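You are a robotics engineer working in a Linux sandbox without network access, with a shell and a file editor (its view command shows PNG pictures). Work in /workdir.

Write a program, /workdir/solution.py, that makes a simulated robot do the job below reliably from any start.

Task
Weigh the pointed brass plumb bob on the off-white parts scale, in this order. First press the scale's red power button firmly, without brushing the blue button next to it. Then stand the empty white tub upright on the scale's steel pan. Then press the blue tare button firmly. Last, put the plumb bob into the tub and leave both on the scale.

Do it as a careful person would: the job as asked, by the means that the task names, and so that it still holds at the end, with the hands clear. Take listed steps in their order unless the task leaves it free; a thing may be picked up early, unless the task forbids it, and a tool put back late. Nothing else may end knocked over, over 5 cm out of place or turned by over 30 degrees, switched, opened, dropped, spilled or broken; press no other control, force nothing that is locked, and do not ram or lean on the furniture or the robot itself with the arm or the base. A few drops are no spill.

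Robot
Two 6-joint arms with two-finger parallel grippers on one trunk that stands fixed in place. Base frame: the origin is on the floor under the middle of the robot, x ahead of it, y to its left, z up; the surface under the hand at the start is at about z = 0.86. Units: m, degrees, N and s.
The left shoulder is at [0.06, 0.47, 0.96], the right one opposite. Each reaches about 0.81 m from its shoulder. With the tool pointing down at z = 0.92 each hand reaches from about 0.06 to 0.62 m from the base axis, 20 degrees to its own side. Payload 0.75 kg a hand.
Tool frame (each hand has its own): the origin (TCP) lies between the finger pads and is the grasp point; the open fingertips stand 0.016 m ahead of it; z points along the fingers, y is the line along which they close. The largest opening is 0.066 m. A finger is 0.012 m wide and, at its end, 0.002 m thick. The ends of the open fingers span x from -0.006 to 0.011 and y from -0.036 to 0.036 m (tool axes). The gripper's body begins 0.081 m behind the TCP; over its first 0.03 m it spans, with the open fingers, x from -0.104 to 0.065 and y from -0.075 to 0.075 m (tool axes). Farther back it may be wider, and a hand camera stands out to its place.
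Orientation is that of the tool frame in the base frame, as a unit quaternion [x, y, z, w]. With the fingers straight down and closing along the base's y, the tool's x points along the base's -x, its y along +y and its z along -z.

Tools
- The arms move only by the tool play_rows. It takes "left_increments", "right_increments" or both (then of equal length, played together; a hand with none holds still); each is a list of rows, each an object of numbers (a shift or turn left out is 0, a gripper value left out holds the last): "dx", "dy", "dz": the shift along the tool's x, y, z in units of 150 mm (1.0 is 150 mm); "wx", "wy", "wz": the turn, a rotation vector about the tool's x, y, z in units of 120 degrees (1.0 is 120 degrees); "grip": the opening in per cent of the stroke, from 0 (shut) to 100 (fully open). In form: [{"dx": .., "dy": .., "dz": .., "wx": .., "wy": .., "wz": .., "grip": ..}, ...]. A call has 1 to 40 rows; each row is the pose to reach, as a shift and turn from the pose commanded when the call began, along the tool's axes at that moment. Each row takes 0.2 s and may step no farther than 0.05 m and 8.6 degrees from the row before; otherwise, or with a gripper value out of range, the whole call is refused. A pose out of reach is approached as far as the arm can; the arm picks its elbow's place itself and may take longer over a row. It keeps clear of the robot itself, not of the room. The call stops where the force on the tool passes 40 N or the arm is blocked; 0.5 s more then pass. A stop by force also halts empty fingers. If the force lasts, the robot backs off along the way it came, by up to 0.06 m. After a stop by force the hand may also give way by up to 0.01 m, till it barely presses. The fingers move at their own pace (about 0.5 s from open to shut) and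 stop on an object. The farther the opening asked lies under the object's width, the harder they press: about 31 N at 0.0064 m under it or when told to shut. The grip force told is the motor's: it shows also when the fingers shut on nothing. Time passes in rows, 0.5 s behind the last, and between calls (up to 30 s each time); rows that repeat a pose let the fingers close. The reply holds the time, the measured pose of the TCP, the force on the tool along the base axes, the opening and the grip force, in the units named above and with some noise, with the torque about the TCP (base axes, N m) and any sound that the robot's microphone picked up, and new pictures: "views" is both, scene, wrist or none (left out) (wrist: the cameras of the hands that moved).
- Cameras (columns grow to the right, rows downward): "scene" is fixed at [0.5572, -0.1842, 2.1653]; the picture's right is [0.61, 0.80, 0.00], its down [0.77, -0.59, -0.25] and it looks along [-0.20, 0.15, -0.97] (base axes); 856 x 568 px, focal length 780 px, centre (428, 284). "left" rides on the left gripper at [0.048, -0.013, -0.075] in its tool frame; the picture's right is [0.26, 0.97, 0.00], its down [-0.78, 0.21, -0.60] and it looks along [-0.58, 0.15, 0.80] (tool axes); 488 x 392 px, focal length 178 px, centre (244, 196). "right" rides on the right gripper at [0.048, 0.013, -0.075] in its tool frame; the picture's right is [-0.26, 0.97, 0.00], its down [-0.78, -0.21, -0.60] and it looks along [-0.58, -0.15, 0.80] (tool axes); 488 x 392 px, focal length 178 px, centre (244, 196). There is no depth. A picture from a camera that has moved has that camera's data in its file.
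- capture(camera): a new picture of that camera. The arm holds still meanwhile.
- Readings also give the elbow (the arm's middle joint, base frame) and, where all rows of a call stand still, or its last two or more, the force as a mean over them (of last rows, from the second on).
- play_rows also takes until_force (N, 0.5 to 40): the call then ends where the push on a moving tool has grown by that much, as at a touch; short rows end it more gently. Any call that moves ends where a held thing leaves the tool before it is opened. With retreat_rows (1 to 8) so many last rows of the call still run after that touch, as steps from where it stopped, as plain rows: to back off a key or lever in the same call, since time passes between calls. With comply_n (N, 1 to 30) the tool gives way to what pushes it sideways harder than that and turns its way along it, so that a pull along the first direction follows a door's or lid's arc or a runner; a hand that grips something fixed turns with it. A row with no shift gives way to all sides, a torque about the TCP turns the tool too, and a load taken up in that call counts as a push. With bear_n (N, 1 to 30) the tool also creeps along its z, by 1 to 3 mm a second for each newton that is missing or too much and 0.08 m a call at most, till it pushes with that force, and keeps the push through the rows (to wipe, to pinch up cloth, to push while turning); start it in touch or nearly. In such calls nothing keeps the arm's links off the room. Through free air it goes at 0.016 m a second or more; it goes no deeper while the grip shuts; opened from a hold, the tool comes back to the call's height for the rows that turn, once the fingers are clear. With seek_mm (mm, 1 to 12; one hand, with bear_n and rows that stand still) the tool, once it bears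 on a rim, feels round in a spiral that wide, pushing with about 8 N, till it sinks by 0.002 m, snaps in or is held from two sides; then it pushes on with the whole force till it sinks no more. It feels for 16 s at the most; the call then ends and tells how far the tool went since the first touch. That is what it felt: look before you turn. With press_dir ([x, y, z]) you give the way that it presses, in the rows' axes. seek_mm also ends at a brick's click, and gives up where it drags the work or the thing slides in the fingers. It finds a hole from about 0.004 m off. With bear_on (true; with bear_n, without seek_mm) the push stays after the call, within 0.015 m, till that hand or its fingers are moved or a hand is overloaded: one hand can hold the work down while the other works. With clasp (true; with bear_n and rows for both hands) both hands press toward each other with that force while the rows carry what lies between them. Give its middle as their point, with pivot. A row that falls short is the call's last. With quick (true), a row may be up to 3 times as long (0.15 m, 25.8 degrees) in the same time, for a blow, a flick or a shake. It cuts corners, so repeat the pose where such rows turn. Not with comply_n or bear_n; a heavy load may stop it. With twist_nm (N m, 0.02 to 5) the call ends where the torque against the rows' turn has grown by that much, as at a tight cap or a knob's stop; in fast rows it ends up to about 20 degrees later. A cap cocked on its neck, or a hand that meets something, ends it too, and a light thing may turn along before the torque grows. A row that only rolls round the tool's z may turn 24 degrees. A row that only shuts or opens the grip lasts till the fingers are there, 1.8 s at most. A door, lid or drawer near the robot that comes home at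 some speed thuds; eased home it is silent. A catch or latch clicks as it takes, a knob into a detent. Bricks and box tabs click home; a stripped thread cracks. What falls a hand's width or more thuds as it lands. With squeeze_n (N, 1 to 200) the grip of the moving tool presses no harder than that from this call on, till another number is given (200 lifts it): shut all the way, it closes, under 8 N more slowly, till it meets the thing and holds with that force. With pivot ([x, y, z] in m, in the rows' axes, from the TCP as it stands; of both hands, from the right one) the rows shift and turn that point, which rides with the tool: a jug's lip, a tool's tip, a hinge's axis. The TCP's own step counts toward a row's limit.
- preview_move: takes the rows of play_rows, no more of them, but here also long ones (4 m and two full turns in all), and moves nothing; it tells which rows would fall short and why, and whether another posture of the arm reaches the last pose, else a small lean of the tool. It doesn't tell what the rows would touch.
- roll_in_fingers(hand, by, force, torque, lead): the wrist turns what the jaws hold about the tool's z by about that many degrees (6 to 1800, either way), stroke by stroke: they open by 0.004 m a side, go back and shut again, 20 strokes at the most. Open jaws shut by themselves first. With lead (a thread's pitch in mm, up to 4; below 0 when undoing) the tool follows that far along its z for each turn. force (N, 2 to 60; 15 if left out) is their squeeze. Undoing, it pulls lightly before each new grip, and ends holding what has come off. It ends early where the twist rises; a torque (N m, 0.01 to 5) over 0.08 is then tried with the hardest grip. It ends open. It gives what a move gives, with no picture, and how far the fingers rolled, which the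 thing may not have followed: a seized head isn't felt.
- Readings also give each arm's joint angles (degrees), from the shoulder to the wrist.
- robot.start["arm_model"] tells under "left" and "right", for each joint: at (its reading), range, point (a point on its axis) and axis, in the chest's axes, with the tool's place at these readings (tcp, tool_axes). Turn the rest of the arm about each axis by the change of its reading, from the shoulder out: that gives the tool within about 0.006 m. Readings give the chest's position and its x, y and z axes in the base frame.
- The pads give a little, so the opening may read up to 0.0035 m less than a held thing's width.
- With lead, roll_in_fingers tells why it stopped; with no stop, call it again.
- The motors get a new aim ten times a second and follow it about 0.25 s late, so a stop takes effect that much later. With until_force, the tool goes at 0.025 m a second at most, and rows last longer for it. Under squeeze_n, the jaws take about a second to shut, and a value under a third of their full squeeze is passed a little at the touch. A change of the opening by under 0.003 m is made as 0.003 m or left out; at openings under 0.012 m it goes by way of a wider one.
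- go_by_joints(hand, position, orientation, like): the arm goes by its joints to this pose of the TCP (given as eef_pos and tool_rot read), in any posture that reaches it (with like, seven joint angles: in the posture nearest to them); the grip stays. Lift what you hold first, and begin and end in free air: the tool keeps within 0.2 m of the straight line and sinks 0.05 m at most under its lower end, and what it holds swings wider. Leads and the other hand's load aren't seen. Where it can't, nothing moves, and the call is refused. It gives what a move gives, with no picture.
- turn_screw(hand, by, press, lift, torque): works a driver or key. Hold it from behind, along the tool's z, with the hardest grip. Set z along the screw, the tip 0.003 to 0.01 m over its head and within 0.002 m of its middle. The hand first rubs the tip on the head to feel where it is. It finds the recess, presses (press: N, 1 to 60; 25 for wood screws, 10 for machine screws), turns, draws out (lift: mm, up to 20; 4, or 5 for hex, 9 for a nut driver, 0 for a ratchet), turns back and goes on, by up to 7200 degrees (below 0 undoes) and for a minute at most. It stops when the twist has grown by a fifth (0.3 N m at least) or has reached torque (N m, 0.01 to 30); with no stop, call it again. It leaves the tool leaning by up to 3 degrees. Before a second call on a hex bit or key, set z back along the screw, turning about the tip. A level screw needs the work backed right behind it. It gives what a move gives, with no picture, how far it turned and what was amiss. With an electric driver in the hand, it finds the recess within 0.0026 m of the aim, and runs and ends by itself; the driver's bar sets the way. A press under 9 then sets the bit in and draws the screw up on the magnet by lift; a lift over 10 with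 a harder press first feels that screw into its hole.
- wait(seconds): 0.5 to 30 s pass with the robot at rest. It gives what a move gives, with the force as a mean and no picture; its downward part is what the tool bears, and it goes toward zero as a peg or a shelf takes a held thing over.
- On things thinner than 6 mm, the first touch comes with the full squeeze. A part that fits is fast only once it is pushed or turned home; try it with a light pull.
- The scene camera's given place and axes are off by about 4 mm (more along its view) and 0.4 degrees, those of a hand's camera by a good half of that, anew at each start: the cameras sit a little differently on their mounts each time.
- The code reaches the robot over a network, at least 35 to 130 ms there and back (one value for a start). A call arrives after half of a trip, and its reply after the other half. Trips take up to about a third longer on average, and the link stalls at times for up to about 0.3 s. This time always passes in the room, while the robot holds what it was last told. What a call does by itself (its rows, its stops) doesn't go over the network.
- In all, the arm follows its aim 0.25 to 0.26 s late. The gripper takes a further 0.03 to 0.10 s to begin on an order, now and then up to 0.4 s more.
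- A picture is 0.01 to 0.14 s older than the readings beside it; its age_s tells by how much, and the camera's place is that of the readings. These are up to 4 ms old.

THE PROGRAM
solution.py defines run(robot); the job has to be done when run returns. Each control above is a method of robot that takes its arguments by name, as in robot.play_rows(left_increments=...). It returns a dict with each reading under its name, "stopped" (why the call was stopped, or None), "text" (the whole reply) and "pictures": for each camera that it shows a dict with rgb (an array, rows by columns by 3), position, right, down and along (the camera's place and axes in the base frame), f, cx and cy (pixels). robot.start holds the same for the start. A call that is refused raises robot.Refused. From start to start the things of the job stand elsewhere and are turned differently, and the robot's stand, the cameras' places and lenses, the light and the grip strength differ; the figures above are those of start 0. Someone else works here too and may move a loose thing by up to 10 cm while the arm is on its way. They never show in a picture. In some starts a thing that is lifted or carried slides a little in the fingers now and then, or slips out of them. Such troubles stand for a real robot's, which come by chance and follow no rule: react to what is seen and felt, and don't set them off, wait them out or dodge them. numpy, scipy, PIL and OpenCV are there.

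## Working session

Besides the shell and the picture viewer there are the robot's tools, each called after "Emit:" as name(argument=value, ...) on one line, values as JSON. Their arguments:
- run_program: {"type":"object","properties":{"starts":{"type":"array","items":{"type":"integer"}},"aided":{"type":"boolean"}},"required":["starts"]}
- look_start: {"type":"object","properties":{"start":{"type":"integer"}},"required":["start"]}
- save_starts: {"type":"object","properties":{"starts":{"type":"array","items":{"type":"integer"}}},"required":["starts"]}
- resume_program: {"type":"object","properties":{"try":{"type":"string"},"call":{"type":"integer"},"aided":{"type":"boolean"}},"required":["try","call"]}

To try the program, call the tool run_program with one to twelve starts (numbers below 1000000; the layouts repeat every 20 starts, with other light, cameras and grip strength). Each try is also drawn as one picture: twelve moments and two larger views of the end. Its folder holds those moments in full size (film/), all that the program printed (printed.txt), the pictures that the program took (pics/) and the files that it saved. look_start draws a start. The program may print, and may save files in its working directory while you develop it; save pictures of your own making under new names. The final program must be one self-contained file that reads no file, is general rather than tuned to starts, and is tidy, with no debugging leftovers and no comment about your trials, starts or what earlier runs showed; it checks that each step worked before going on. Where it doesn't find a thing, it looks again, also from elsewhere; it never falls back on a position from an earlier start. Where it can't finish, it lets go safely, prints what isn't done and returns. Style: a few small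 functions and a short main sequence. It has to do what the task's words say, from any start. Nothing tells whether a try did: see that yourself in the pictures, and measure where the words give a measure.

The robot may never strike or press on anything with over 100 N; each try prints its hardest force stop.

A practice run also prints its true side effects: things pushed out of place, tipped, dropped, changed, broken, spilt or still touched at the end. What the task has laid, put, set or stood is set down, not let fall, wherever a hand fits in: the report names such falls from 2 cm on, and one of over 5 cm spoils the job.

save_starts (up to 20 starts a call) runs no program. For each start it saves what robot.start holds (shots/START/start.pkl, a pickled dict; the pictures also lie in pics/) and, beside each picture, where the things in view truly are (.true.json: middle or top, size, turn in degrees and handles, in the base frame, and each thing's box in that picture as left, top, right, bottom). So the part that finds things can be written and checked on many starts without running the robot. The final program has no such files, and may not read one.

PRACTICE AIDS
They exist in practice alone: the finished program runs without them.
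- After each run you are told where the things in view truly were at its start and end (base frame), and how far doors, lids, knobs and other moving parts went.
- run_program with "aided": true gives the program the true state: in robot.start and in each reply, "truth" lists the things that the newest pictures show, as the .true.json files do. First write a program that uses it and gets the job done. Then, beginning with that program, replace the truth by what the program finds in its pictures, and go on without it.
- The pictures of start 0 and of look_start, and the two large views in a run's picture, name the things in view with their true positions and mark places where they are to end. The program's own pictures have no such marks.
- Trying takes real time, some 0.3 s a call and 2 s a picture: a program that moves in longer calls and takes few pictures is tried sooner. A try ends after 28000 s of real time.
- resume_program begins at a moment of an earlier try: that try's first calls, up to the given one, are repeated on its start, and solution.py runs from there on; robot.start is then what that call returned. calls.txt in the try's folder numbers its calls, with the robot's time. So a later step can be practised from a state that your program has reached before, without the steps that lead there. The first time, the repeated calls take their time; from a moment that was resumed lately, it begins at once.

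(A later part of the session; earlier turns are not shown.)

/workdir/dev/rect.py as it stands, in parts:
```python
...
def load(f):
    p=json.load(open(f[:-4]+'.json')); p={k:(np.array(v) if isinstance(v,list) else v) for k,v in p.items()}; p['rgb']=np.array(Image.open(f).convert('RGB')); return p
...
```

```bash
cd /workdir; cat > dev/vision.py <<'E'
import cv2
import numpy as np
from scipy.optimize import least_squares
from scipy.spatial.transform import Rotation as Rot

UP = np.array([0.0, 0.0, 1.0])
TABLE = 0.86
BUTTON_Z = TABLE + 0.048
PAN_Z = TABLE + 0.064
BUTTON_RADIUS, BUTTON_GAP = 0.0075, 0.043
TUB_HALF, TUB_CORNER, TUB_HEIGHT = 0.0585, 0.0135, 0.06
BOB_RADIUS, BOB_BARREL, BOB_HEIGHT = 0.015, 0.018, 0.05


def project(pic, points):
    d = points - pic["position"]
    depth = np.maximum(d @ pic["along"], 1e-3)
    return np.stack([pic["cx"] - 0.5 + pic["f"] * (d @ pic["right"]) / depth,
                     pic["cy"] - 0.5 + pic["f"] * (d @ pic["down"]) / depth], -1)


def on_level(pic, pixel, z):
    u, v = (np.asarray(pixel) + 0.5 - [pic["cx"], pic["cy"]]) / pic["f"]
    ray = pic["along"] + u * pic["right"] + v * pic["down"]
    return pic["position"] + ray * (z - pic["position"][2]) / min(ray[2], -1e-3)


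def lookup(image, pixels):
    pixels = pixels.astype(np.float32)
    return cv2.remap(image, pixels[..., 0], pixels[..., 1], cv2.INTER_LINEAR)


def log_colours(pic):
    return cv2.split(np.log(cv2.GaussianBlur(pic["rgb"].astype(np.float32), (0, 0), 0.7) + 8))


def blobs(pic, mask, z, radius):
    count, labels, stats, centres = cv2.connectedComponentsWithStats(mask.astype(np.uint8))
    for i in range(1, count):
        place = on_level(pic, centres[i], z)
        size = np.pi * (radius * pic["f"] / ((place - pic["position"]) @ pic["along"])) ** 2
        if stats[i, 4] > 12 and 0.35 < stats[i, 4] / size < 3.5:
            yield place, labels == i


def find_buttons(pic):
    r, g, b = log_colours(pic)
    reds = blobs(pic, (r - g - np.maximum(g - b, 0) > 0.22) & (r > 4), BUTTON_Z, BUTTON_RADIUS)
    blues = list(blobs(pic, (b - r > 0.3) & (b > 4), BUTTON_Z, BUTTON_RADIUS))
    pairs = [(abs(np.log(np.linalg.norm(red - blue) / BUTTON_GAP)), red, blue)
             for red, _ in reds for blue, _ in blues]
    pairs = [p for p in pairs if p[0] < 0.3]
    return min(pairs, key=lambda p: p[0])[1:] if pairs else None


def tub_outline(count=48):
    side = np.linspace(-1, 1, count // 4 - 2) * (TUB_HALF - TUB_CORNER)
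    arc = np.radians([30, 60])
    quarter = np.r_[TUB_HALF + 1j * side, (TUB_HALF - TUB_CORNER) * (1 + 1j) + TUB_CORNER * np.exp(1j * arc)]
    ring = np.concatenate([quarter * 1j ** k for k in range(4)])
    return np.c_[ring.real, ring.imag, np.zeros(count)]


def ridge_maps(pic):
    r, g, b = log_colours(pic)
    pale = np.clip((0.32 - abs(r - b)) / 0.1, 0, 1) * (g > 4.2)
    grey = (g + b) / 2
    grid = np.dstack(np.meshgrid(np.arange(grey.shape[1]), np.arange(grey.shape[0])))
    glare = 0.05 * (grey > np.log(256))
    maps = []
    for angle in np.arange(8) * np.pi / 8:
        along = np.array([np.cos(angle), np.sin(angle)])
        across = np.array([-along[1], along[0]])
        line = sum(lookup(grey, grid + k * along) for k in (-3, -1.5, 0, 1.5, 3)) / 5
        ridge = 0
        for width in (2, 4) if pic["f"] < 300 else (2,):
            drops = [line - lookup(line, grid + k * across) for k in (width, -width)]
            ridge = np.maximum(ridge, np.minimum(np.maximum(*drops), np.minimum(*drops) + glare))
        maps.append((ridge / (abs(ridge) + 0.025) * pale).astype(np.float32))
    return maps, pale.astype(np.float32), (g > 4.0).astype(np.float32)


def fit_tub(pic, poses, slack, debug=False):
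    """poses: x, y, z of the rim's middle, yaw, tilts"""
    ridges, pale, open_view = ridge_maps(pic)
    rim = tub_outline()
    rng = np.random.default_rng(0)
    height = pale.shape[0]
    for blur in (8, 8, 6, 6, 4, 4, 3, 3, 2, 2, 1.5, 1.5, 1, 1, 0.5, 0.5):
        blur = blur * 0.5 if pic["f"] > 300 else blur
        k = 2 * int(blur * 0.7) + 1
        stack = np.vstack([cv2.GaussianBlur(cv2.dilate(m, np.ones((k, k))), (0, 0), blur * 0.7) for m in ridges])
        turn = (Rot.from_rotvec(poses[:, 4:] @ np.eye(3)[:2], degrees=True) * Rot.from_euler("z", poses[:, 3], degrees=True)).as_matrix()
        pixels = project(pic, poses[:, None, :3] + rim @ turn.transpose(0, 2, 1))
        step = np.roll(pixels, -1, 1) - np.roll(pixels, 1, 1)
        way = np.round(np.arctan2(step[..., 1], step[..., 0]) * 8 / np.pi) % 8
        seen = lookup(open_view, pixels)
        hit = lookup(stack, pixels + way[..., None] * [0, height]) * seen
        inside = 0.25 * pixels.mean(1, keepdims=True) + 0.75 * pixels[:, ::3]
        tinted = (lookup(open_view, inside) - lookup(pale, inside)).mean(1)
        match = (hit.sum(1) + 0.25 * (1 - seen).sum(1)) / len(rim) - 0.5 * tinted
        cost = ((poses[:, 4:] / slack[4:]) ** 2).sum(1)
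        order = np.argsort(0.005 * cost - match)
        best, quality = poses[order[0]], (match[order[0]], seen[order[0]].mean())
        keep = poses[order[:150]]
        a, b = keep[rng.integers(150, size=(2, 2500))]
        poses = np.r_[keep, a + rng.normal(size=a.shape) * slack * blur * 0.03 * rng.uniform(0.2, 1.5, (2500, 1))]
    return best, quality
E
cat > dev/test_tub.py <<'E'
import sys,pickle,glob,time; sys.path.insert(0,'dev')
from vision import *
np.set_printoptions(precision=1,suppress=True,linewidth=160)
rng=np.random.default_rng(1)
for d in sorted(glob.glob('runs/00[56]*')):
    for r in pickle.load(open(d+'/log.pkl','rb')):
        if r['tag'] in sys.argv[1:]:
            t=r['truth']['weighing tub']; g=np.r_[np.array(t['centre'])+[0,0,.03],t['yaw'],0,0]
            slack=np.array([.012,.012,.006,4,3,3])
            t0=time.time(); out=[]
            for k in range(2):
                g2=g+np.r_[rng.normal(size=2)*.008,0,0,0,0]
                b,q=fit_tub(r['pic'],g2+rng.normal(size=(8000,6))*slack,slack)
                out.append(f"{(b-g)*[1000,1000,1000,1,1,1]} {q[0]:.2f} {q[1]:.2f}")
            print(d[-7:],r['tag'],*out,round((time.time()-t0)/2,1))
E
python3 dev/test_tub.py tub140 tub70 overtub
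```

```text
start16 tub140 [ 4.6 -3.3 -1.7 -0.8 -0.9 -1.8] 0.73 1.00 [ 4.5 -3.4 -1.7 -0.7 -1.  -1.8] 0.73 1.00 0.4
start16 tub70 [ 2.  -4.2 -2.2 -0.5 -0.9 -1.8] 0.67 1.00 [ 2.1 -4.2 -2.2 -0.6 -1.  -1.9] 0.67 1.00 0.4
start16 overtub [ 6.   1.5 -4.6 -1.   1.9 -2.4] 0.53 0.91 [ 6.   1.7 -4.7 -1.   1.3 -2.4] 0.53 0.92 0.4
_start0 tub140 [ 0.3  0.2 -3.2  0.5 -0.4  0.6] 0.79 1.00 [ 0.3  0.2 -3.2  0.6 -0.3  0.6] 0.79 1.00 0.4
_start0 tub70 [ 1.   0.1 -2.3  0.4 -0.   0.8] 0.56 0.93 [ 1.   0.2 -2.3  0.4  0.   0.8] 0.55 0.92 0.4
start10 tub140 [-3.1  1.8 -4.  -3.6 -2.8  3.1] 0.82 1.00 [-3.1  1.7 -4.  -3.6 -2.9  3.1] 0.82 1.00 0.4
start10 tub70 [-3.5  5.7 -1.  -3.2 -1.9  3.1] 0.75 0.91 [-3.5  5.7 -1.1 -3.  -1.9  3.2] 0.75 0.91 0.4
start10 overtub [ 4.2 14.1 -2.1 -2.1  0.9 -3.2] 0.47 0.69 [ 4.2 13.8 -2.  -1.9  1.8 -2.4] 0.47 0.69 0.4
start13 tub140 [ -1.7  -7.5 -12.9   4.7  -1.8   0.3] 0.82 0.94 [ -1.7  -7.4 -12.9   4.6  -1.7   0.2] 0.82 0.94 0.4
start13 tub70 [  1.8 -13.1 -11.1   6.   -2.7   0.8] 0.66 0.83 [  1.9 -13.  -11.3   6.   -2.5   0.9] 0.66 0.83 0.4
start14 tub140 [ 7.3 -6.4 -6.4  1.1 -1.6 -1. ] 0.71 0.96 [ 7.3 -6.4 -6.3  1.1 -1.7 -1. ] 0.71 0.96 0.4
start14 tub70 [ 5.4 -3.9 -5.3  1.7 -1.6 -0.8] 0.64 0.80 [ 5.5 -3.8 -5.5  1.4 -1.6 -1.1] 0.64 0.80 0.4
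start14 overtub [-2.  -2.5  4.5  2.5 -3.2  1.7] 0.47 0.70 [-2.1 -2.6  4.5  2.6 -3.1  1.6] 0.47 0.70 0.4
_start2 tub140 [-1.9  5.7 -2.8  1.6 -1.  -0.7] 0.83 1.00 [-1.8  6.2 -3.3  1.7 -0.8 -0.8] 0.83 1.00 0.4
_start2 tub70 [-1.2  4.4 -3.   2.4 -0.6  0.1] 0.66 0.96 [-1.2  4.4 -2.9  2.4 -0.6  0. ] 0.66 0.96 0.4
_start2 overtub [ 3.5 -2.7  1.2 -1.6 -1.7 -4.7] 0.44 0.85 [ 3.5 -2.5  1.4 -1.6 -2.  -5. ] 0.43 0.86 0.4
_start3 tub140 [-8.1  4.6 -4.   3.1  1.8  0.1] 0.79 0.92 [-8.1  4.6 -3.7  3.2  1.6  0.3] 0.78 0.92 0.4
_start3 tub70 [-4.8  1.8 -3.2  1.9  3.3  0.6] 0.62 0.81 [-4.8  1.8 -3.2  1.9  3.4  0.5] 0.62 0.81 0.4
_start3 overtub [-0.5  3.1  1.   0.2  0.7  1.5] 0.41 0.83 [-0.4  2.9  1.   0.1  0.8  1.5] 0.41 0.83 0.4
_start4 tub140 [-13.7   0.   -7.    4.7  -0.2   2.2] 0.79 0.85 [-13.7   0.   -6.7   4.8  -0.6   2.4] 0.79 0.85 0.4
_start4 tub70 [-6.5 -3.8 -5.7  3.9  0.5  3. ] 0.67 0.77 [-6.3 -3.7 -5.7  3.6  0.2  3. ] 0.67 0.77 0.5
_start5 tub140 [-3.6 -2.6 -6.3  3.2 -2.2  2.3] 0.85 1.00 [-3.6 -2.7 -6.3  3.2 -2.   2.4] 0.85 1.00 0.4
_start5 tub70 [-0.3 -3.6 -5.4  2.8 -1.3  2.1] 0.71 0.89 [-0.1 -3.8 -5.8  3.3 -0.7  2.1] 0.71 0.90 0.4
_start5 overtub [ 4.3  0.7 -2.5  0.5 -1.1 -3.2] 0.53 0.69 [ 4.3  0.7 -2.4  0.6 -1.  -3.1] 0.53 0.69 0.4
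_start6 tub140 [-6.4  0.7 -3.8 -2.5  0.9  2.9] 0.85 0.94 [-6.5  0.5 -3.7 -2.5  1.3  2.8] 0.85 0.94 0.4
_start6 tub70 [-1.  -1.9 -1.5 -3.   1.3  3.7] 0.73 0.75 [-1.  -1.9 -1.5 -3.   1.2  3.7] 0.73 0.75 0.4
_start6 overtub [ 1.7  7.4  1.  -2.7  2.1 -0. ] 0.53 0.75 [ 1.7  7.4  1.  -2.7  2.3  0.2] 0.53 0.75 0.4
_start7 tub140 [ 2.4  3.8 -1.1 -4.6  1.9  0.7] 0.81 1.00 [ 2.4  4.  -1.  -4.9  1.3  0.8] 0.81 1.00 0.4
_start7 tub70 [ 4.6  2.3 -1.3 -5.1  1.5  1.6] 0.64 0.85 [ 4.3  2.4 -0.6 -5.   1.3  1.6] 0.64 0.85 0.4
_start7 overtub [ 2.7 -3.9 -1.7  2.9  0.  -3.1] 0.47 0.86 [ 3.  -4.1 -1.5  3.   0.1 -2.5] 0.47 0.86 0.4
_start8 tub140 [ 2.1  7.1  1.9  1.9 -0.7 -0.2] 0.81 1.00 [ 2.   7.2  2.   1.6 -0.8 -0.3] 0.81 1.00 0.4
_start8 tub70 [ 0.3  7.3  1.1  2.  -0.3 -0.6] 0.64 0.92 [ 0.3  7.3  1.   2.1 -0.2 -0.7] 0.64 0.92 0.4
_start8 overtub [-3.1  4.   2.2  0.2  0.3  1.6] 0.45 0.75 [-3.2  4.   1.8  0.5 -0.1  1. ] 0.45 0.75 0.4
_start9 tub140 [ 3.4  0.2 -0.3 -2.6  2.1  0.6] 0.85 1.00 [ 3.4  0.2 -0.3 -2.7  2.   0.5] 0.85 1.00 0.4
_start9 tub70 [ 3.7 -1.9 -0.1 -3.1  2.5  0.6] 0.74 1.00 [ 3.8 -1.8 -0.2 -2.9  2.6  0.7] 0.74 1.00 0.4
_start9 overtub [ 1.  -1.  -0.6  1.5 -0.9  2.3] 0.49 0.73 [ 1.  -1.1 -0.6  1.6 -0.8  2.3] 0.49 0.73 0.4
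```

```bash
cd /workdir; python3 - <<'E'
s=open('dev/vision.py').read()
s=s.replace("for width in (2, 4) if pic","for width in (2, 4, 7) if pic")
open('dev/vision.py','w').write(s)
E
cat > dev/test_tub2.py <<'E'
import sys,pickle,glob,time,json; sys.path.insert(0,'dev')
from vision import *
np.set_printoptions(precision=1,suppress=True,linewidth=160)
rng=np.random.default_rng(1)
def scene(pic,z):
    P=rng.uniform([.15,-.6,z,0,0,0],[.7,.6,z,90,0,0],(100000,6))
    r,g,b=log_colours(pic); pale=((abs(r-b)<0.27)&(g>4.6)).astype(np.float32)
    ok=lookup(cv2.blur(pale,(25,25)),project(pic,P[:,:3]).reshape(100,-1,2)).ravel()>0.6
    return fit_tub(pic,P[ok][:30000],np.array([.012,.012,.006,6,1,1])),ok.sum()
for d in sorted(glob.glob('runs/00[56]*')):
    line=d[-7:]
    for r in pickle.load(open(d+'/log.pkl','rb')):
        if r['tag'] in ('scene_start','scene_tub'):
            t=r['truth']['weighing tub']; g=np.r_[np.array(t['centre'])+[0,0,.03],t['yaw'],0,0]
            t0=time.time(); (b,q),n=scene(r['pic'],g[2]); e=b-g; e[3]=(e[3]+45)%90-45
            (b2,q2),n=scene(r['pic'],0.92+0.984-g[2])
            line+=f" {(e*[1000,1000,1000,1,1,1])[:4]} {q[0]:.2f} other {q2[0]:.2f} {np.linalg.norm((b2-g)[:2]):.2f} {time.time()-t0:.1f}s"
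        if r['tag'] in ('tub140','overtub'):
            t=r['truth']['weighing tub']; g=np.r_[np.array(t['centre'])+[0,0,.03],t['yaw'],0,0]
            slack=np.array([.012,.012,.006,4,3,3]); line+=' |'
            for k in (0,0.05,0.09):
                a=rng.uniform(0,7); g2=g+np.r_[np.cos(a)*k,np.sin(a)*k,0,0,0,0]
                b,q=fit_tub(r['pic'],g2+rng.normal(size=(8000,6))*slack,slack)
                line+=f" {np.linalg.norm((b-g)[:3])*1000:.0f}:{q[0]:.2f}"
    print(line)
E
python3 dev/test_tub2.py
```

```text
start16 [ 6.5  1.2 -2.9  0.8] 0.83 other 0.38 0.24 1.5s | 6:0.78 8:0.73 110:0.45 [5.  2.  2.9 0.1] 0.48 other 0.34 0.10 1.4s | 8:0.55 61:0.35 112:0.42
_start0 [ 3.5 -4.6 -5.4  0.2] 0.78 other 0.39 0.01 1.4s | 4:0.80 4:0.80 94:0.07 [ 4.2 -4.2 -4.3  0.6] 0.66 other 0.35 0.01 1.5s
start10 [-2.1 -1.7 -5.9  0.1] 0.74 other 0.33 0.03 1.4s | 5:0.84 5:0.84 96:0.35 [-0.7  1.2 -3.5  0.2] 0.78 other 0.39 0.01 1.4s | 15:0.48 64:0.25 117:0.34
start13 [-3.2  3.5 -5.9 -0.4] 0.84 other 0.37 0.02 1.5s | 16:0.82 15:0.83 112:-0.05
start14 [ 5.9  6.8 -4.   0.7] 0.75 other 0.42 0.22 1.3s | 12:0.72 12:0.71 123:0.09 [ 3.2  5.4 -4.4  0.3] 0.82 other 0.45 0.02 1.3s | 6:0.48 6:0.48 18:0.30
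_start2 [ 6.6 -1.3 -4.5 -0.1] 0.76 other 0.32 0.02 1.4s | 7:0.85 7:0.85 26:0.34 [ 6.  -0.3 -0.8 -0.2] 0.79 other 0.40 0.01 1.4s | 5:0.48 5:0.46 47:0.21
_start3 [-13.6   0.2  -4.8   0.4] 0.76 other 0.37 0.01 1.6s | 10:0.80 10:0.80 85:0.16 [-15.4   0.6  -6.1   0.1] 0.77 other 0.40 0.02 1.4s | 3:0.44 3:0.44 88:0.11
_start4 [ 7.4  1.1 -0.8 -0.5] 0.80 other 0.38 0.02 1.5s | 16:0.78 16:0.79 29:0.58 [ 7.4  3.   1.3 -0.6] 0.79 other 0.40 0.04 1.5s
_start5 [-1.2  4.2 -2.2  0.5] 0.82 other 0.36 0.02 1.4s | 8:0.86 8:0.86 8:0.85 [-0.3  4.8  3.  -0.2] 0.78 other 0.36 0.02 1.4s | 5:0.55 5:0.55 104:0.16
_start6 [-6.4 -7.4 -5.2 -0.4] 0.83 other 0.39 0.27 1.4s | 7:0.87 8:0.87 98:0.19 [-5.9 -6.5 -5.2  0.2] 0.83 other 0.48 0.00 1.3s | 8:0.55 7:0.54 70:0.10
_start7 [ 0.5 -0.2 -4.2 -0.2] 0.65 other 0.39 0.33 1.4s | 5:0.83 5:0.83 48:0.30 [-1.3  0.9 -5.9  0.2] 0.75 other 0.44 0.01 1.4s | 5:0.48 5:0.48 122:0.27
_start8 [ 1.8 -5.5 -4.3 -0.2] 0.79 other 0.37 0.01 1.5s | 7:0.83 8:0.83 25:0.59 [ 2.4 -3.5  4.3 -0.7] 0.62 other 0.37 0.12 1.6s | 5:0.48 6:0.46 133:0.23
_start9 [-0.1  3.  -3.6  0.7] 0.76 other 0.33 0.28 1.5s | 4:0.87 4:0.87 20:0.28 [-1.4  5.2 -5.   0. ] 0.84 other 0.44 0.01 1.5s | 1:0.53 1:0.52 63:0.36
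```

```bash
cd /workdir; cat > dev/t.py <<'E'
import sys,pickle,glob; sys.path.insert(0,'dev')
from vision import *
from PIL import Image
rows=[]
for d in ['005_start16','006_start8','006_start5','006_start9','006_start6','006_start14']:
    L={r['tag']:r for r in pickle.load(open(f'runs/{d}/log.pkl','rb'))}
    row=[]
    for k,h in (('bob130',35),('bob60',45),('bob20',60),('aftertub',45)):
        p=L[k]['pic']; uv=project(p,np.array(L[k]['truth']['plumb bob']['centre'])); uv=np.clip(uv,0,[488,392])
        r,g,b=log_colours(p); s=np.clip((g-b)*200,0,255).astype(np.uint8)
        for im in (p['rgb'],cv2.applyColorMap(s,cv2.COLORMAP_TURBO)[...,::-1].copy()):
            row.append(cv2.resize(cv2.getRectSubPix(im,(2*h,2*h),tuple(map(float,uv))),(170,170),interpolation=cv2.INTER_NEAREST))
    rows.append(np.hstack(row))
Image.fromarray(np.vstack(rows)).save('pics/v.png')
E
python3 dev/t.py
```

```text
(no output)
```

View /workdir/pics/v.png

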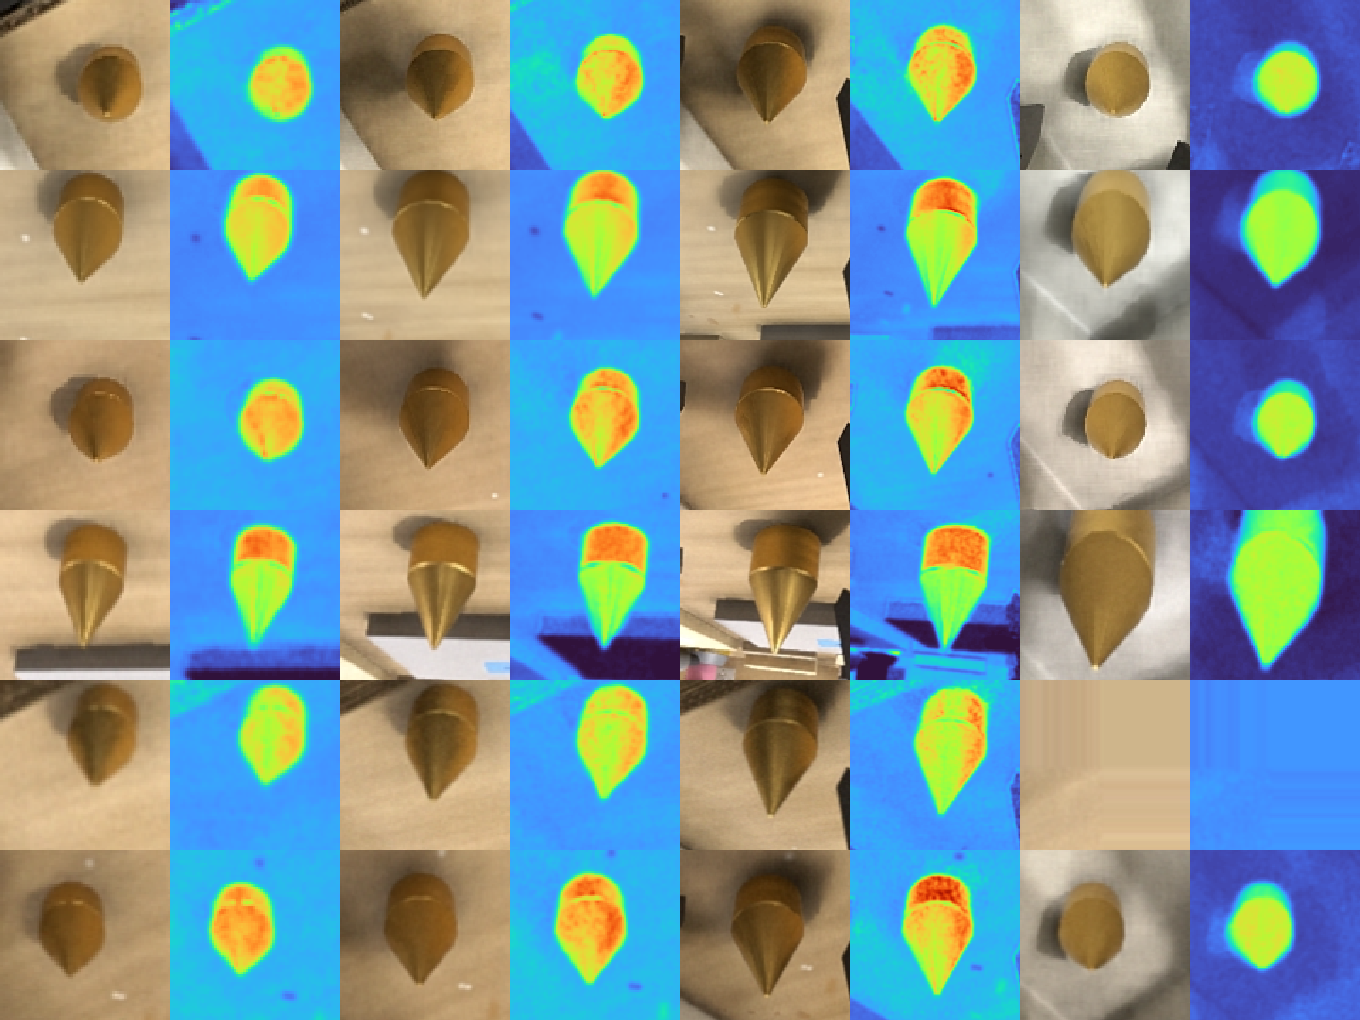

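```bash
cd /workdir; ls; ls dev; cat dev/lib.py; cat dev/exp3.py
```

```text
dev
pics
runs
shots
solution.py
start0
calib0.py
exp1.py
exp2.py
exp3.py
exp4.py
fk.py
lib.py
mont.py
rect.py
t.py
tau.py
test_tub.py
test_tub2.py
vision.py
import pickle
import numpy as np
from scipy.spatial.transform import Rotation as Rot
np.set_printoptions(precision=4, suppress=True, linewidth=160)
SH = {"left": np.array([0.06, 0.47, 0.96]), "right": np.array([0.06, -0.47, 0.96])}
UP = np.array([0, 0, 1.0])
LOG = []
TRUTH = {}

def tool_rot(heading, lean=0.0):
    return Rot.from_euler("ZY", [heading, 180 - lean], degrees=True)

def note(r):
    for t in r.get("truth") or []: TRUTH[t["name"]] = t

class Arm:
    def __init__(s, robot, side):
        s.robot, s.side = robot, side
        s.take(robot.start)
    def take(s, r):
        s.r = r; note(r)
        s.pos = np.array(r[s.side + "_eef_pos"]); s.rot = Rot.from_quat(r[s.side + "_tool_rot"])
        s.force = np.array(r[s.side + "_force"]); s.width = r[s.side + "_width"]
        return r
    def play(s, rows, tag="", aim=None, rot=None, **kw):
        r = s.take(s.robot.play_rows(**{s.side + "_increments": rows}, **kw))
        e = "" if aim is None else f"err {((s.pos - aim) * 1000).round(1)} {(s.rot * rot.inv()).as_rotvec(degrees=True).round(1)}"
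        if tag or r["stopped"] or r.get("heard"): print(tag, s.side[0], "t", r["time"], s.pos, e, "Fz", s.force[2], "w", s.width, r.get("heard") or "", (r["stopped"] or "")[:90])
        return r
    def go(s, pos, rot=None, grip=None, step=0.03, tol=None, tag="", **kw):
        rot = s.rot if rot is None else rot
        pos = np.asarray(pos, float)
        for _ in range(5):
            d = s.rot.inv().apply(pos - s.pos); w = (s.rot.inv() * rot).as_rotvec(degrees=True)
            n = int(max(1, np.ceil(np.linalg.norm(d) / step), np.ceil(np.linalg.norm(w) / 7)))
            out = []
            for k in range(1, n + 1):
                row = dict(zip(("dx", "dy", "dz", "wx", "wy", "wz"), map(float, np.r_[d / 0.15, w / 120] * k / n)))
                if grip is not None: row["grip"] = grip
                out.append(row)
            r = s.play(out, tag, pos, rot, **kw)
            if tol is None or np.linalg.norm(pos - s.pos) < tol: break
        return r
    def bear(s, n, rows):
        return s.play([{}] * rows, "bear", bear_n=n, press_dir=s.rot.inv().apply(-UP).tolist())
    def grip(s, g, **kw):
        return s.play([{"grip": g}], "grip", **kw)
    def cap(s, tag, cam=None):
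        r = s.robot.capture(camera=cam or s.side); note(r)
        LOG.append(dict(tag=tag, pic=r["pictures"][cam or s.side], truth=dict(TRUTH), pos=s.pos, rot=s.rot.as_quat(), side=s.side, width=s.width))

def dump():
    pickle.dump(LOG, open("log.pkl", "wb"))

def heading_to(side, p):
    d = np.asarray(p) - SH[side]
    return np.degrees(np.arctan2(d[1], d[0]))

def lean_for(side, p, heading, least=0, reach=0.58):
    for lean in range(least, 80):
        if np.linalg.norm(p - tool_rot(heading, lean).apply([0, 0, 0.2]) - SH[side]) < reach: break
    return lean
def run(robot):
    try: main(robot)
    finally: dump()
def via(A):
    A.go([0.32, SH[A.side][1], 1.10], tool_rot(0), step=0.04)
def park(A):
    s = 1 if A.side == "left" else -1
    via(A); A.go([0.25, s*0.66, 1.10], tool_rot(s*45), step=0.04)
def press(arms, name, force):
    b = np.array(TRUTH[name]["handles"][0])
    A = min(arms, key=lambda a: np.linalg.norm(b - SH[a.side]))
    h = heading_to(A.side, b); rot = tool_rot(h, lean_for(A.side, b + [0,0,.11], h, 12))
    tip = lambda p: p - rot.apply([0.003, 0, 0.016])
    via(A)
    A.go(tip(b + [0, 0, 0.10]), rot, grip=0, step=0.04); A.cap("button100")
    A.go(tip(b + [0, 0, 0.05]), rot)
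    A.go(tip(b + [0, 0, 0.025]), rot, tol=0.003); A.cap("button25")
    r = A.bear(force, 15); print(TRUTH[name]["now"])
    A.go(tip(b + [0, 0, 0.10]), rot)
    park(A); A.cap("scene_" + name.split()[1], "scene")
def main(robot):
    import sys; sys.stdout = open("out.txt", "w", buffering=1)
    L, R = Arm(robot, "left"), Arm(robot, "right")
    park(L); park(R); R.cap("scene_start", "scene")
    press((L, R), "scale power button", 10)
    tub = TRUTH["weighing tub"]; c = np.array(tub["centre"]); pan = np.array(TRUTH["scale"]["top"])
    rad = heading_to("right", c)
    h = (tub["yaw"] - rad + 55) % 90 - 55 + rad
    off = lambda hh, z: np.array([np.sin(np.radians(hh)), -np.cos(np.radians(hh)), 0]) * 0.058 + [0, 0, z]
    lean, hp = min(((lean_for("right", pan + off(hp, 0.07), hp, 10), hp) for hp in range(0, 50, 5)), key=lambda x: x[0] + 0.3 * x[1])
    print("tub heading", h, rad, "place", hp, "lean", lean)
    rot = tool_rot(h, lean); g = c + off(h, 0.02); back = -rot.apply([0, 0, 1])
    via(R)
    R.go(g + back * 0.14, rot, grip=75); R.cap("tub140")
    R.go(g + back * 0.07, rot); R.cap("tub70")
    tub = TRUTH["weighing tub"]
    if np.linalg.norm(tub["centre"] - c) > 0.003: print("MOVED", c, tub); park(R); R.cap("scene_moved", "scene"); return
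    R.go(g + [0, 0, 0.025], rot)
    R.go(g, rot, tol=0.003, step=0.015)
    R.grip(0, squeeze_n=20)
    R.go(R.pos + [0, 0, 0.1], step=0.02)
    rot = tool_rot(hp, lean); p = pan + off(hp, 0.05)
    R.go(p + [0, 0, 0.03], rot, step=0.02); R.go(p + [0, 0, 0.015], rot, tol=0.004); R.cap("tubheld"); show("weighing tub")
    r = R.bear(2, 12); R.cap("scene_held", "scene"); show("weighing tub")
    R.grip(40)
    R.go(R.pos + [0, 0, 0.06], step=0.02)
    park(R); R.cap("scene_tub", "scene")
    press((L, R), "scale tare button", 10)
    c = np.array(TRUTH["plumb bob"]["centre"]); t = np.array(TRUTH["weighing tub"]["centre"])
    h = heading_to("left", c); hp = heading_to("left", t)
    lean = max(lean_for("left", t + [0,0,.08], hp, 5), lean_for("left", c + [0,0,.08], h, 5)); print("bob lean", lean)
    rot = tool_rot(h, lean); g = c + [0, 0, -0.004]; back = -rot.apply([0, 0, 1])
    via(L)
    L.go(g + back * 0.13, rot, grip=100); L.cap("bob130")
    L.go(g + back * 0.06, rot); L.cap("bob60")
    if np.linalg.norm(TRUTH["plumb bob"]["centre"] - c) > 0.003: print("MOVED", c, TRUTH["plumb bob"]); park(L); L.cap("scene_moved", "scene"); return
    L.go(g + back * 0.02, rot); L.cap("bob20")
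    L.go(g, rot, tol=0.003, step=0.015)
    L.grip(0)
    L.go(L.pos + [0, 0, 0.155], step=0.02)
    rot = tool_rot(hp, lean)
    L.go(t + [0, 0, 0.075], rot, step=0.02); L.cap("overtub"); show("plumb bob")
    L.go(t + [0, 0, 0.035], rot); L.go(t + [0, 0, 0.010], rot, tol=0.004)
    r = L.bear(2, 12); L.cap("intub"); show("plumb bob")
    L.grip(62)
    L.go(L.pos + [0, 0, 0.1], step=0.02); L.cap("aftertub")
    park(L); L.cap("scene_end", "scene")

def show(n):
    t = TRUTH[n]; print(n, t["centre"], t["yaw"], t["tilt"], t["foot_top_z"], TRUTH["scale pan"]["now"])
```

```bash
cd /workdir; cat dev/vision.py; cat dev/test_tub.py; cat dev/rect.py; cat dev/mont.py; nproc; free -g
```

```text
import cv2
import numpy as np
from scipy.optimize import least_squares
from scipy.spatial.transform import Rotation as Rot

UP = np.array([0.0, 0.0, 1.0])
TABLE = 0.86
BUTTON_Z = TABLE + 0.048
PAN_Z = TABLE + 0.064
BUTTON_RADIUS, BUTTON_GAP = 0.0075, 0.043
TUB_HALF, TUB_CORNER, TUB_HEIGHT = 0.0585, 0.0135, 0.06
BOB_RADIUS, BOB_BARREL, BOB_HEIGHT = 0.015, 0.018, 0.05


def project(pic, points):
    d = points - pic["position"]
    depth = np.maximum(d @ pic["along"], 1e-3)
    return np.stack([pic["cx"] - 0.5 + pic["f"] * (d @ pic["right"]) / depth,
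                     pic["cy"] - 0.5 + pic["f"] * (d @ pic["down"]) / depth], -1)


def on_level(pic, pixel, z):
    u, v = (np.asarray(pixel) + 0.5 - [pic["cx"], pic["cy"]]) / pic["f"]
    ray = pic["along"] + u * pic["right"] + v * pic["down"]
    return pic["position"] + ray * (z - pic["position"][2]) / min(ray[2], -1e-3)


def lookup(image, pixels):
    pixels = pixels.astype(np.float32)
    return cv2.remap(image, pixels[..., 0], pixels[..., 1], cv2.INTER_LINEAR)


def log_colours(pic):
    return cv2.split(np.log(cv2.GaussianBlur(pic["rgb"].astype(np.float32), (0, 0), 0.7) + 8))


def blobs(pic, mask, z, radius):
    count, labels, stats, centres = cv2.connectedComponentsWithStats(mask.astype(np.uint8))
    for i in range(1, count):
        place = on_level(pic, centres[i], z)
        size = np.pi * (radius * pic["f"] / ((place - pic["position"]) @ pic["along"])) ** 2
        if stats[i, 4] > 12 and 0.35 < stats[i, 4] / size < 3.5:
            yield place, labels == i


def find_buttons(pic):
    r, g, b = log_colours(pic)
    reds = blobs(pic, (r - g - np.maximum(g - b, 0) > 0.22) & (r > 4), BUTTON_Z, BUTTON_RADIUS)
    blues = list(blobs(pic, (b - r > 0.3) & (b > 4), BUTTON_Z, BUTTON_RADIUS))
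    pairs = [(abs(np.log(np.linalg.norm(red - blue) / BUTTON_GAP)), red, blue)
             for red, _ in reds for blue, _ in blues]
    pairs = [p for p in pairs if p[0] < 0.3]
    return min(pairs, key=lambda p: p[0])[1:] if pairs else None


def tub_outline(count=48):
    side = np.linspace(-1, 1, count // 4 - 2) * (TUB_HALF - TUB_CORNER)
    arc = np.radians([30, 60])
    quarter = np.r_[TUB_HALF + 1j * side, (TUB_HALF - TUB_CORNER) * (1 + 1j) + TUB_CORNER * np.exp(1j * arc)]
    ring = np.concatenate([quarter * 1j ** k for k in range(4)])
    return np.c_[ring.real, ring.imag, np.zeros(count)]


def ridge_maps(pic):
    r, g, b = log_colours(pic)
    pale = np.clip((0.32 - abs(r - b)) / 0.1, 0, 1) * (g > 4.2)
    grey = (g + b) / 2
    grid = np.dstack(np.meshgrid(np.arange(grey.shape[1]), np.arange(grey.shape[0])))
    glare = 0.05 * (grey > np.log(256))
    maps = []
    for angle in np.arange(8) * np.pi / 8:
        along = np.array([np.cos(angle), np.sin(angle)])
        across = np.array([-along[1], along[0]])
        line = sum(lookup(grey, grid + k * along) for k in (-3, -1.5, 0, 1.5, 3)) / 5
        ridge = 0
        for width in (2, 4, 7) if pic["f"] < 300 else (2,):
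            drops = [line - lookup(line, grid + k * across) for k in (width, -width)]
            ridge = np.maximum(ridge, np.minimum(np.maximum(*drops), np.minimum(*drops) + glare))
        maps.append((ridge / (abs(ridge) + 0.025) * pale).astype(np.float32))
    return maps, pale.astype(np.float32), (g > 4.0).astype(np.float32)


def fit_tub(pic, poses, slack, debug=False):
    """poses: x, y, z of the rim's middle, yaw, tilts"""
    ridges, pale, open_view = ridge_maps(pic)
    rim = tub_outline()
    rng = np.random.default_rng(0)
    height = pale.shape[0]
    for blur in (8, 8, 6, 6, 4, 4, 3, 3, 2, 2, 1.5, 1.5, 1, 1, 0.5, 0.5):
        blur = blur * 0.5 if pic["f"] > 300 else blur
        k = 2 * int(blur * 0.7) + 1
        stack = np.vstack([cv2.GaussianBlur(cv2.dilate(m, np.ones((k, k))), (0, 0), blur * 0.7) for m in ridges])
        turn = (Rot.from_rotvec(poses[:, 4:] @ np.eye(3)[:2], degrees=True) * Rot.from_euler("z", poses[:, 3], degrees=True)).as_matrix()
        pixels = project(pic, poses[:, None, :3] + rim @ turn.transpose(0, 2, 1))
        step = np.roll(pixels, -1, 1) - np.roll(pixels, 1, 1)
        way = np.round(np.arctan2(step[..., 1], step[..., 0]) * 8 / np.pi) % 8
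        seen = lookup(open_view, pixels)
        hit = lookup(stack, pixels + way[..., None] * [0, height]) * seen
        inside = 0.25 * pixels.mean(1, keepdims=True) + 0.75 * pixels[:, ::3]
        tinted = (lookup(open_view, inside) - lookup(pale, inside)).mean(1)
        match = (hit.sum(1) + 0.25 * (1 - seen).sum(1)) / len(rim) - 0.5 * tinted
        cost = ((poses[:, 4:] / slack[4:]) ** 2).sum(1)
        order = np.argsort(0.005 * cost - match)
        best, quality = poses[order[0]], (match[order[0]], seen[order[0]].mean())
        keep = poses[order[:150]]
        a, b = keep[rng.integers(150, size=(2, 2500))]
        poses = np.r_[keep, a + rng.normal(size=a.shape) * slack * blur * 0.03 * rng.uniform(0.2, 1.5, (2500, 1))]
    return best, quality
import sys,pickle,glob,time; sys.path.insert(0,'dev')
from vision import *
np.set_printoptions(precision=1,suppress=True,linewidth=160)
rng=np.random.default_rng(1)
for d in sorted(glob.glob('runs/00[56]*')):
    for r in pickle.load(open(d+'/log.pkl','rb')):
        if r['tag'] in sys.argv[1:]:
            t=r['truth']['weighing tub']; g=np.r_[np.array(t['centre'])+[0,0,.03],t['yaw'],0,0]
            slack=np.array([.012,.012,.006,4,3,3])
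            t0=time.time(); out=[]
            for k in range(2):
                g2=g+np.r_[rng.normal(size=2)*.008,0,0,0,0]
                b,q=fit_tub(r['pic'],g2+rng.normal(size=(8000,6))*slack,slack)
                out.append(f"{(b-g)*[1000,1000,1000,1,1,1]} {q[0]:.2f} {q[1]:.2f}")
            print(d[-7:],r['tag'],*out,round((time.time()-t0)/2,1))
import json, numpy as np, cv2
from PIL import Image
def load(f):
    p=json.load(open(f[:-4]+'.json')); p={k:(np.array(v) if isinstance(v,list) else v) for k,v in p.items()}; p['rgb']=np.array(Image.open(f).convert('RGB')); return p
def proj(p,P):
    d=np.asarray(P)-p['position']; z=d@p['along']
    return np.stack([p['cx']+p['f']*(d@p['right'])/z,p['cy']+p['f']*(d@p['down'])/z],-1)
def top(p,x0,x1,y0,y1,z,res):
    X,Y=np.meshgrid(np.arange(x1,x0,-res),np.arange(y1,y0,-res),indexing='ij')
    uv=proj(p,np.stack([X,Y,X*0+z],-1)).astype(np.float32)-0.5
    return cv2.remap(p['rgb'],uv[...,0],uv[...,1],cv2.INTER_CUBIC)
import sys, glob
from PIL import Image, ImageDraw
def mont(files,out,cols=3,scale=1.0):
    ims=[Image.open(f).convert('RGB') for f in files]
    w=int(488*scale);h=int(392*scale)
    W=Image.new('RGB',(w*cols,h*((len(ims)+cols-1)//cols)))
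    for i,(im,f) in enumerate(zip(ims,files)):
        k=min(w/im.width,h/im.height); im=im.resize((int(im.width*k),int(im.height*k)),Image.LANCZOS)
        ImageDraw.Draw(im).text((3,3),f.split('/')[-1],fill=(255,0,255))
        W.paste(im,((i%cols)*w,(i//cols)*h))
    W.save(out)
if __name__=='__main__':
    mont(sys.argv[3:],'/workdir/pics/v.png',int(sys.argv[1]),float(sys.argv[2]))
2
               total        used        free      shared  buff/cache   available
Mem:               3           0           3           0           0           3
Swap:              0           0           0
```

```bash
cd /workdir; python3 - <<'E'
import pickle,json,glob
print(glob.glob('shots/0/*'),glob.glob('shots/0/pics/*'))
t=json.load(open(glob.glob('shots/0/pics/*scene*.true.json')[0]))
print(json.dumps(t)[:2500])
L=pickle.load(open('runs/006_start2/log.pkl','rb'))
print([ (r['tag'],r['side']) for r in L])
print(L[0]['truth'].keys())
print({k:v for k,v in L[1]['pic'].items() if k!='rgb'})
for k in ['plumb bob','scale power button','scale']: print(L[0]['truth'][k])
E
python3 dev/mont.py 4 0.8 $(ls runs/006_start2/pics/*.png | head -20)
```

```text
['shots/0/start.pkl', 'shots/0/pics'] ['shots/0/pics/000_scene.png', 'shots/0/pics/000_left.json', 'shots/0/pics/000_left.png', 'shots/0/pics/000_scene.json', 'shots/0/pics/000_scene.true.json', 'shots/0/pics/000_right.true.json', 'shots/0/pics/000_right.png', 'shots/0/pics/000_left.true.json', 'shots/0/pics/000_right.json']
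{"time_s": 0.0, "things": [{"name": "scale power button", "centre": [0.3, 0.015, 0.908], "handles": [[0.3, 0.015, 0.911]], "moves": "slides", "axis": [0.0, 0.0, -1.0], "now": -0.0, "shut_open": [0.0, 0.003], "box": [424, 282, 433, 292]}, {"name": "weighing tub", "centre": [0.404, -0.182, 0.89], "size": [0.12, 0.12, 0.06], "yaw": -68.0, "tilt": 0, "foot_top_z": [0.86, 0.92], "box": [320, 360, 418, 459]}, {"name": "scale", "top": [0.435, 0.05, 0.924], "size": [0.2, 0.19], "yaw": -90.0}, {"name": "scale tare button", "centre": [0.3, -0.028, 0.908], "handles": [[0.3, -0.028, 0.911]], "moves": "slides", "axis": [0.0, 0.0, -1.0], "now": -0.0, "shut_open": [0.0, 0.003], "box": [403, 297, 413, 307]}, {"name": "plumb bob", "centre": [0.359, 0.209, 0.885], "size": [0.03, 0.03, 0.05], "yaw": -180.0, "tilt": 0, "foot_top_z": [0.86, 0.91], "box": [529, 243, 547, 263]}, {"name": "scale pan", "centre": [0.435, 0.05, 0.921], "moves": "slides", "axis": [0.0, 0.0, -1.0], "now": -0.0, "shut_open": [-0.002, 0.01], "box": [408, 254, 585, 425]}, {"name": "parts scale", "centre": [0.4, 0.05, 0.882], "size": [0.22, 0.28, 0.045], "yaw": -90.0, "tilt": 0, "foot_top_z": [0.86, 0.905], "box": [381, 224, 584, 430]}, {"name": "pine offcut", "centre": [0.62, -0.17, 0.879], "size": [0.085, 0.17, 0.038], "yaw": -88.0, "tilt": 0, "foot_top_z": [0.86, 0.898], "box": [403, 456, 513, 568]}]}
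[('scene_start', 'right'), ('button100', 'left'), ('button25', 'left'), ('scene_power', 'left'), ('tub140', 'right'), ('tub70', 'right'), ('tubheld', 'right'), ('scene_held', 'right'), ('scene_tub', 'right'), ('button100', 'left'), ('button25', 'left'), ('scene_tare', 'left'), ('bob130', 'left'), ('bob60', 'left'), ('bob20', 'left'), ('overtub', 'left'), ('intub', 'left'), ('aftertub', 'left'), ('scene_end', 'left')]
dict_keys(['scale power button', 'weighing tub', 'scale', 'scale tare button', 'plumb bob', 'scale pan', 'parts scale', 'pine offcut', 'subfloor sample', 'filled panel', 'marked drawer front', 'brass bar pull', 'pulls bin', 'tags bin'])
{'position': array([0.2165, 0.1168, 1.0863]), 'right': array([ 0.7654,  0.6424, -0.0386]), 'down': array([ 0.4565, -0.4996,  0.7362]), 'along': array([ 0.4537, -0.5811, -0.6756]), 'f': 178.4, 'cx': 244.0, 'cy': 196.0, 'age_s': 0.043}
{'name': 'plumb bob', 'centre': [0.331, 0.382, 0.885], 'size': [0.03, 0.03, 0.05], 'yaw': 122.0, 'tilt': 0, 'foot_top_z': [0.86, 0.91]}
{'name': 'scale power button', 'centre': [0.25, 0.065, 0.908], 'handles': [[0.25, 0.065, 0.911]], 'moves': 'slides', 'axis': [0.0, 0.0, -1.0], 'now': -0.0, 'shut_open': [0.0, 0.003]}
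{'name': 'scale', 'top': [0.385, 0.1, 0.924], 'size': [0.2, 0.19], 'yaw': -90.0}
```

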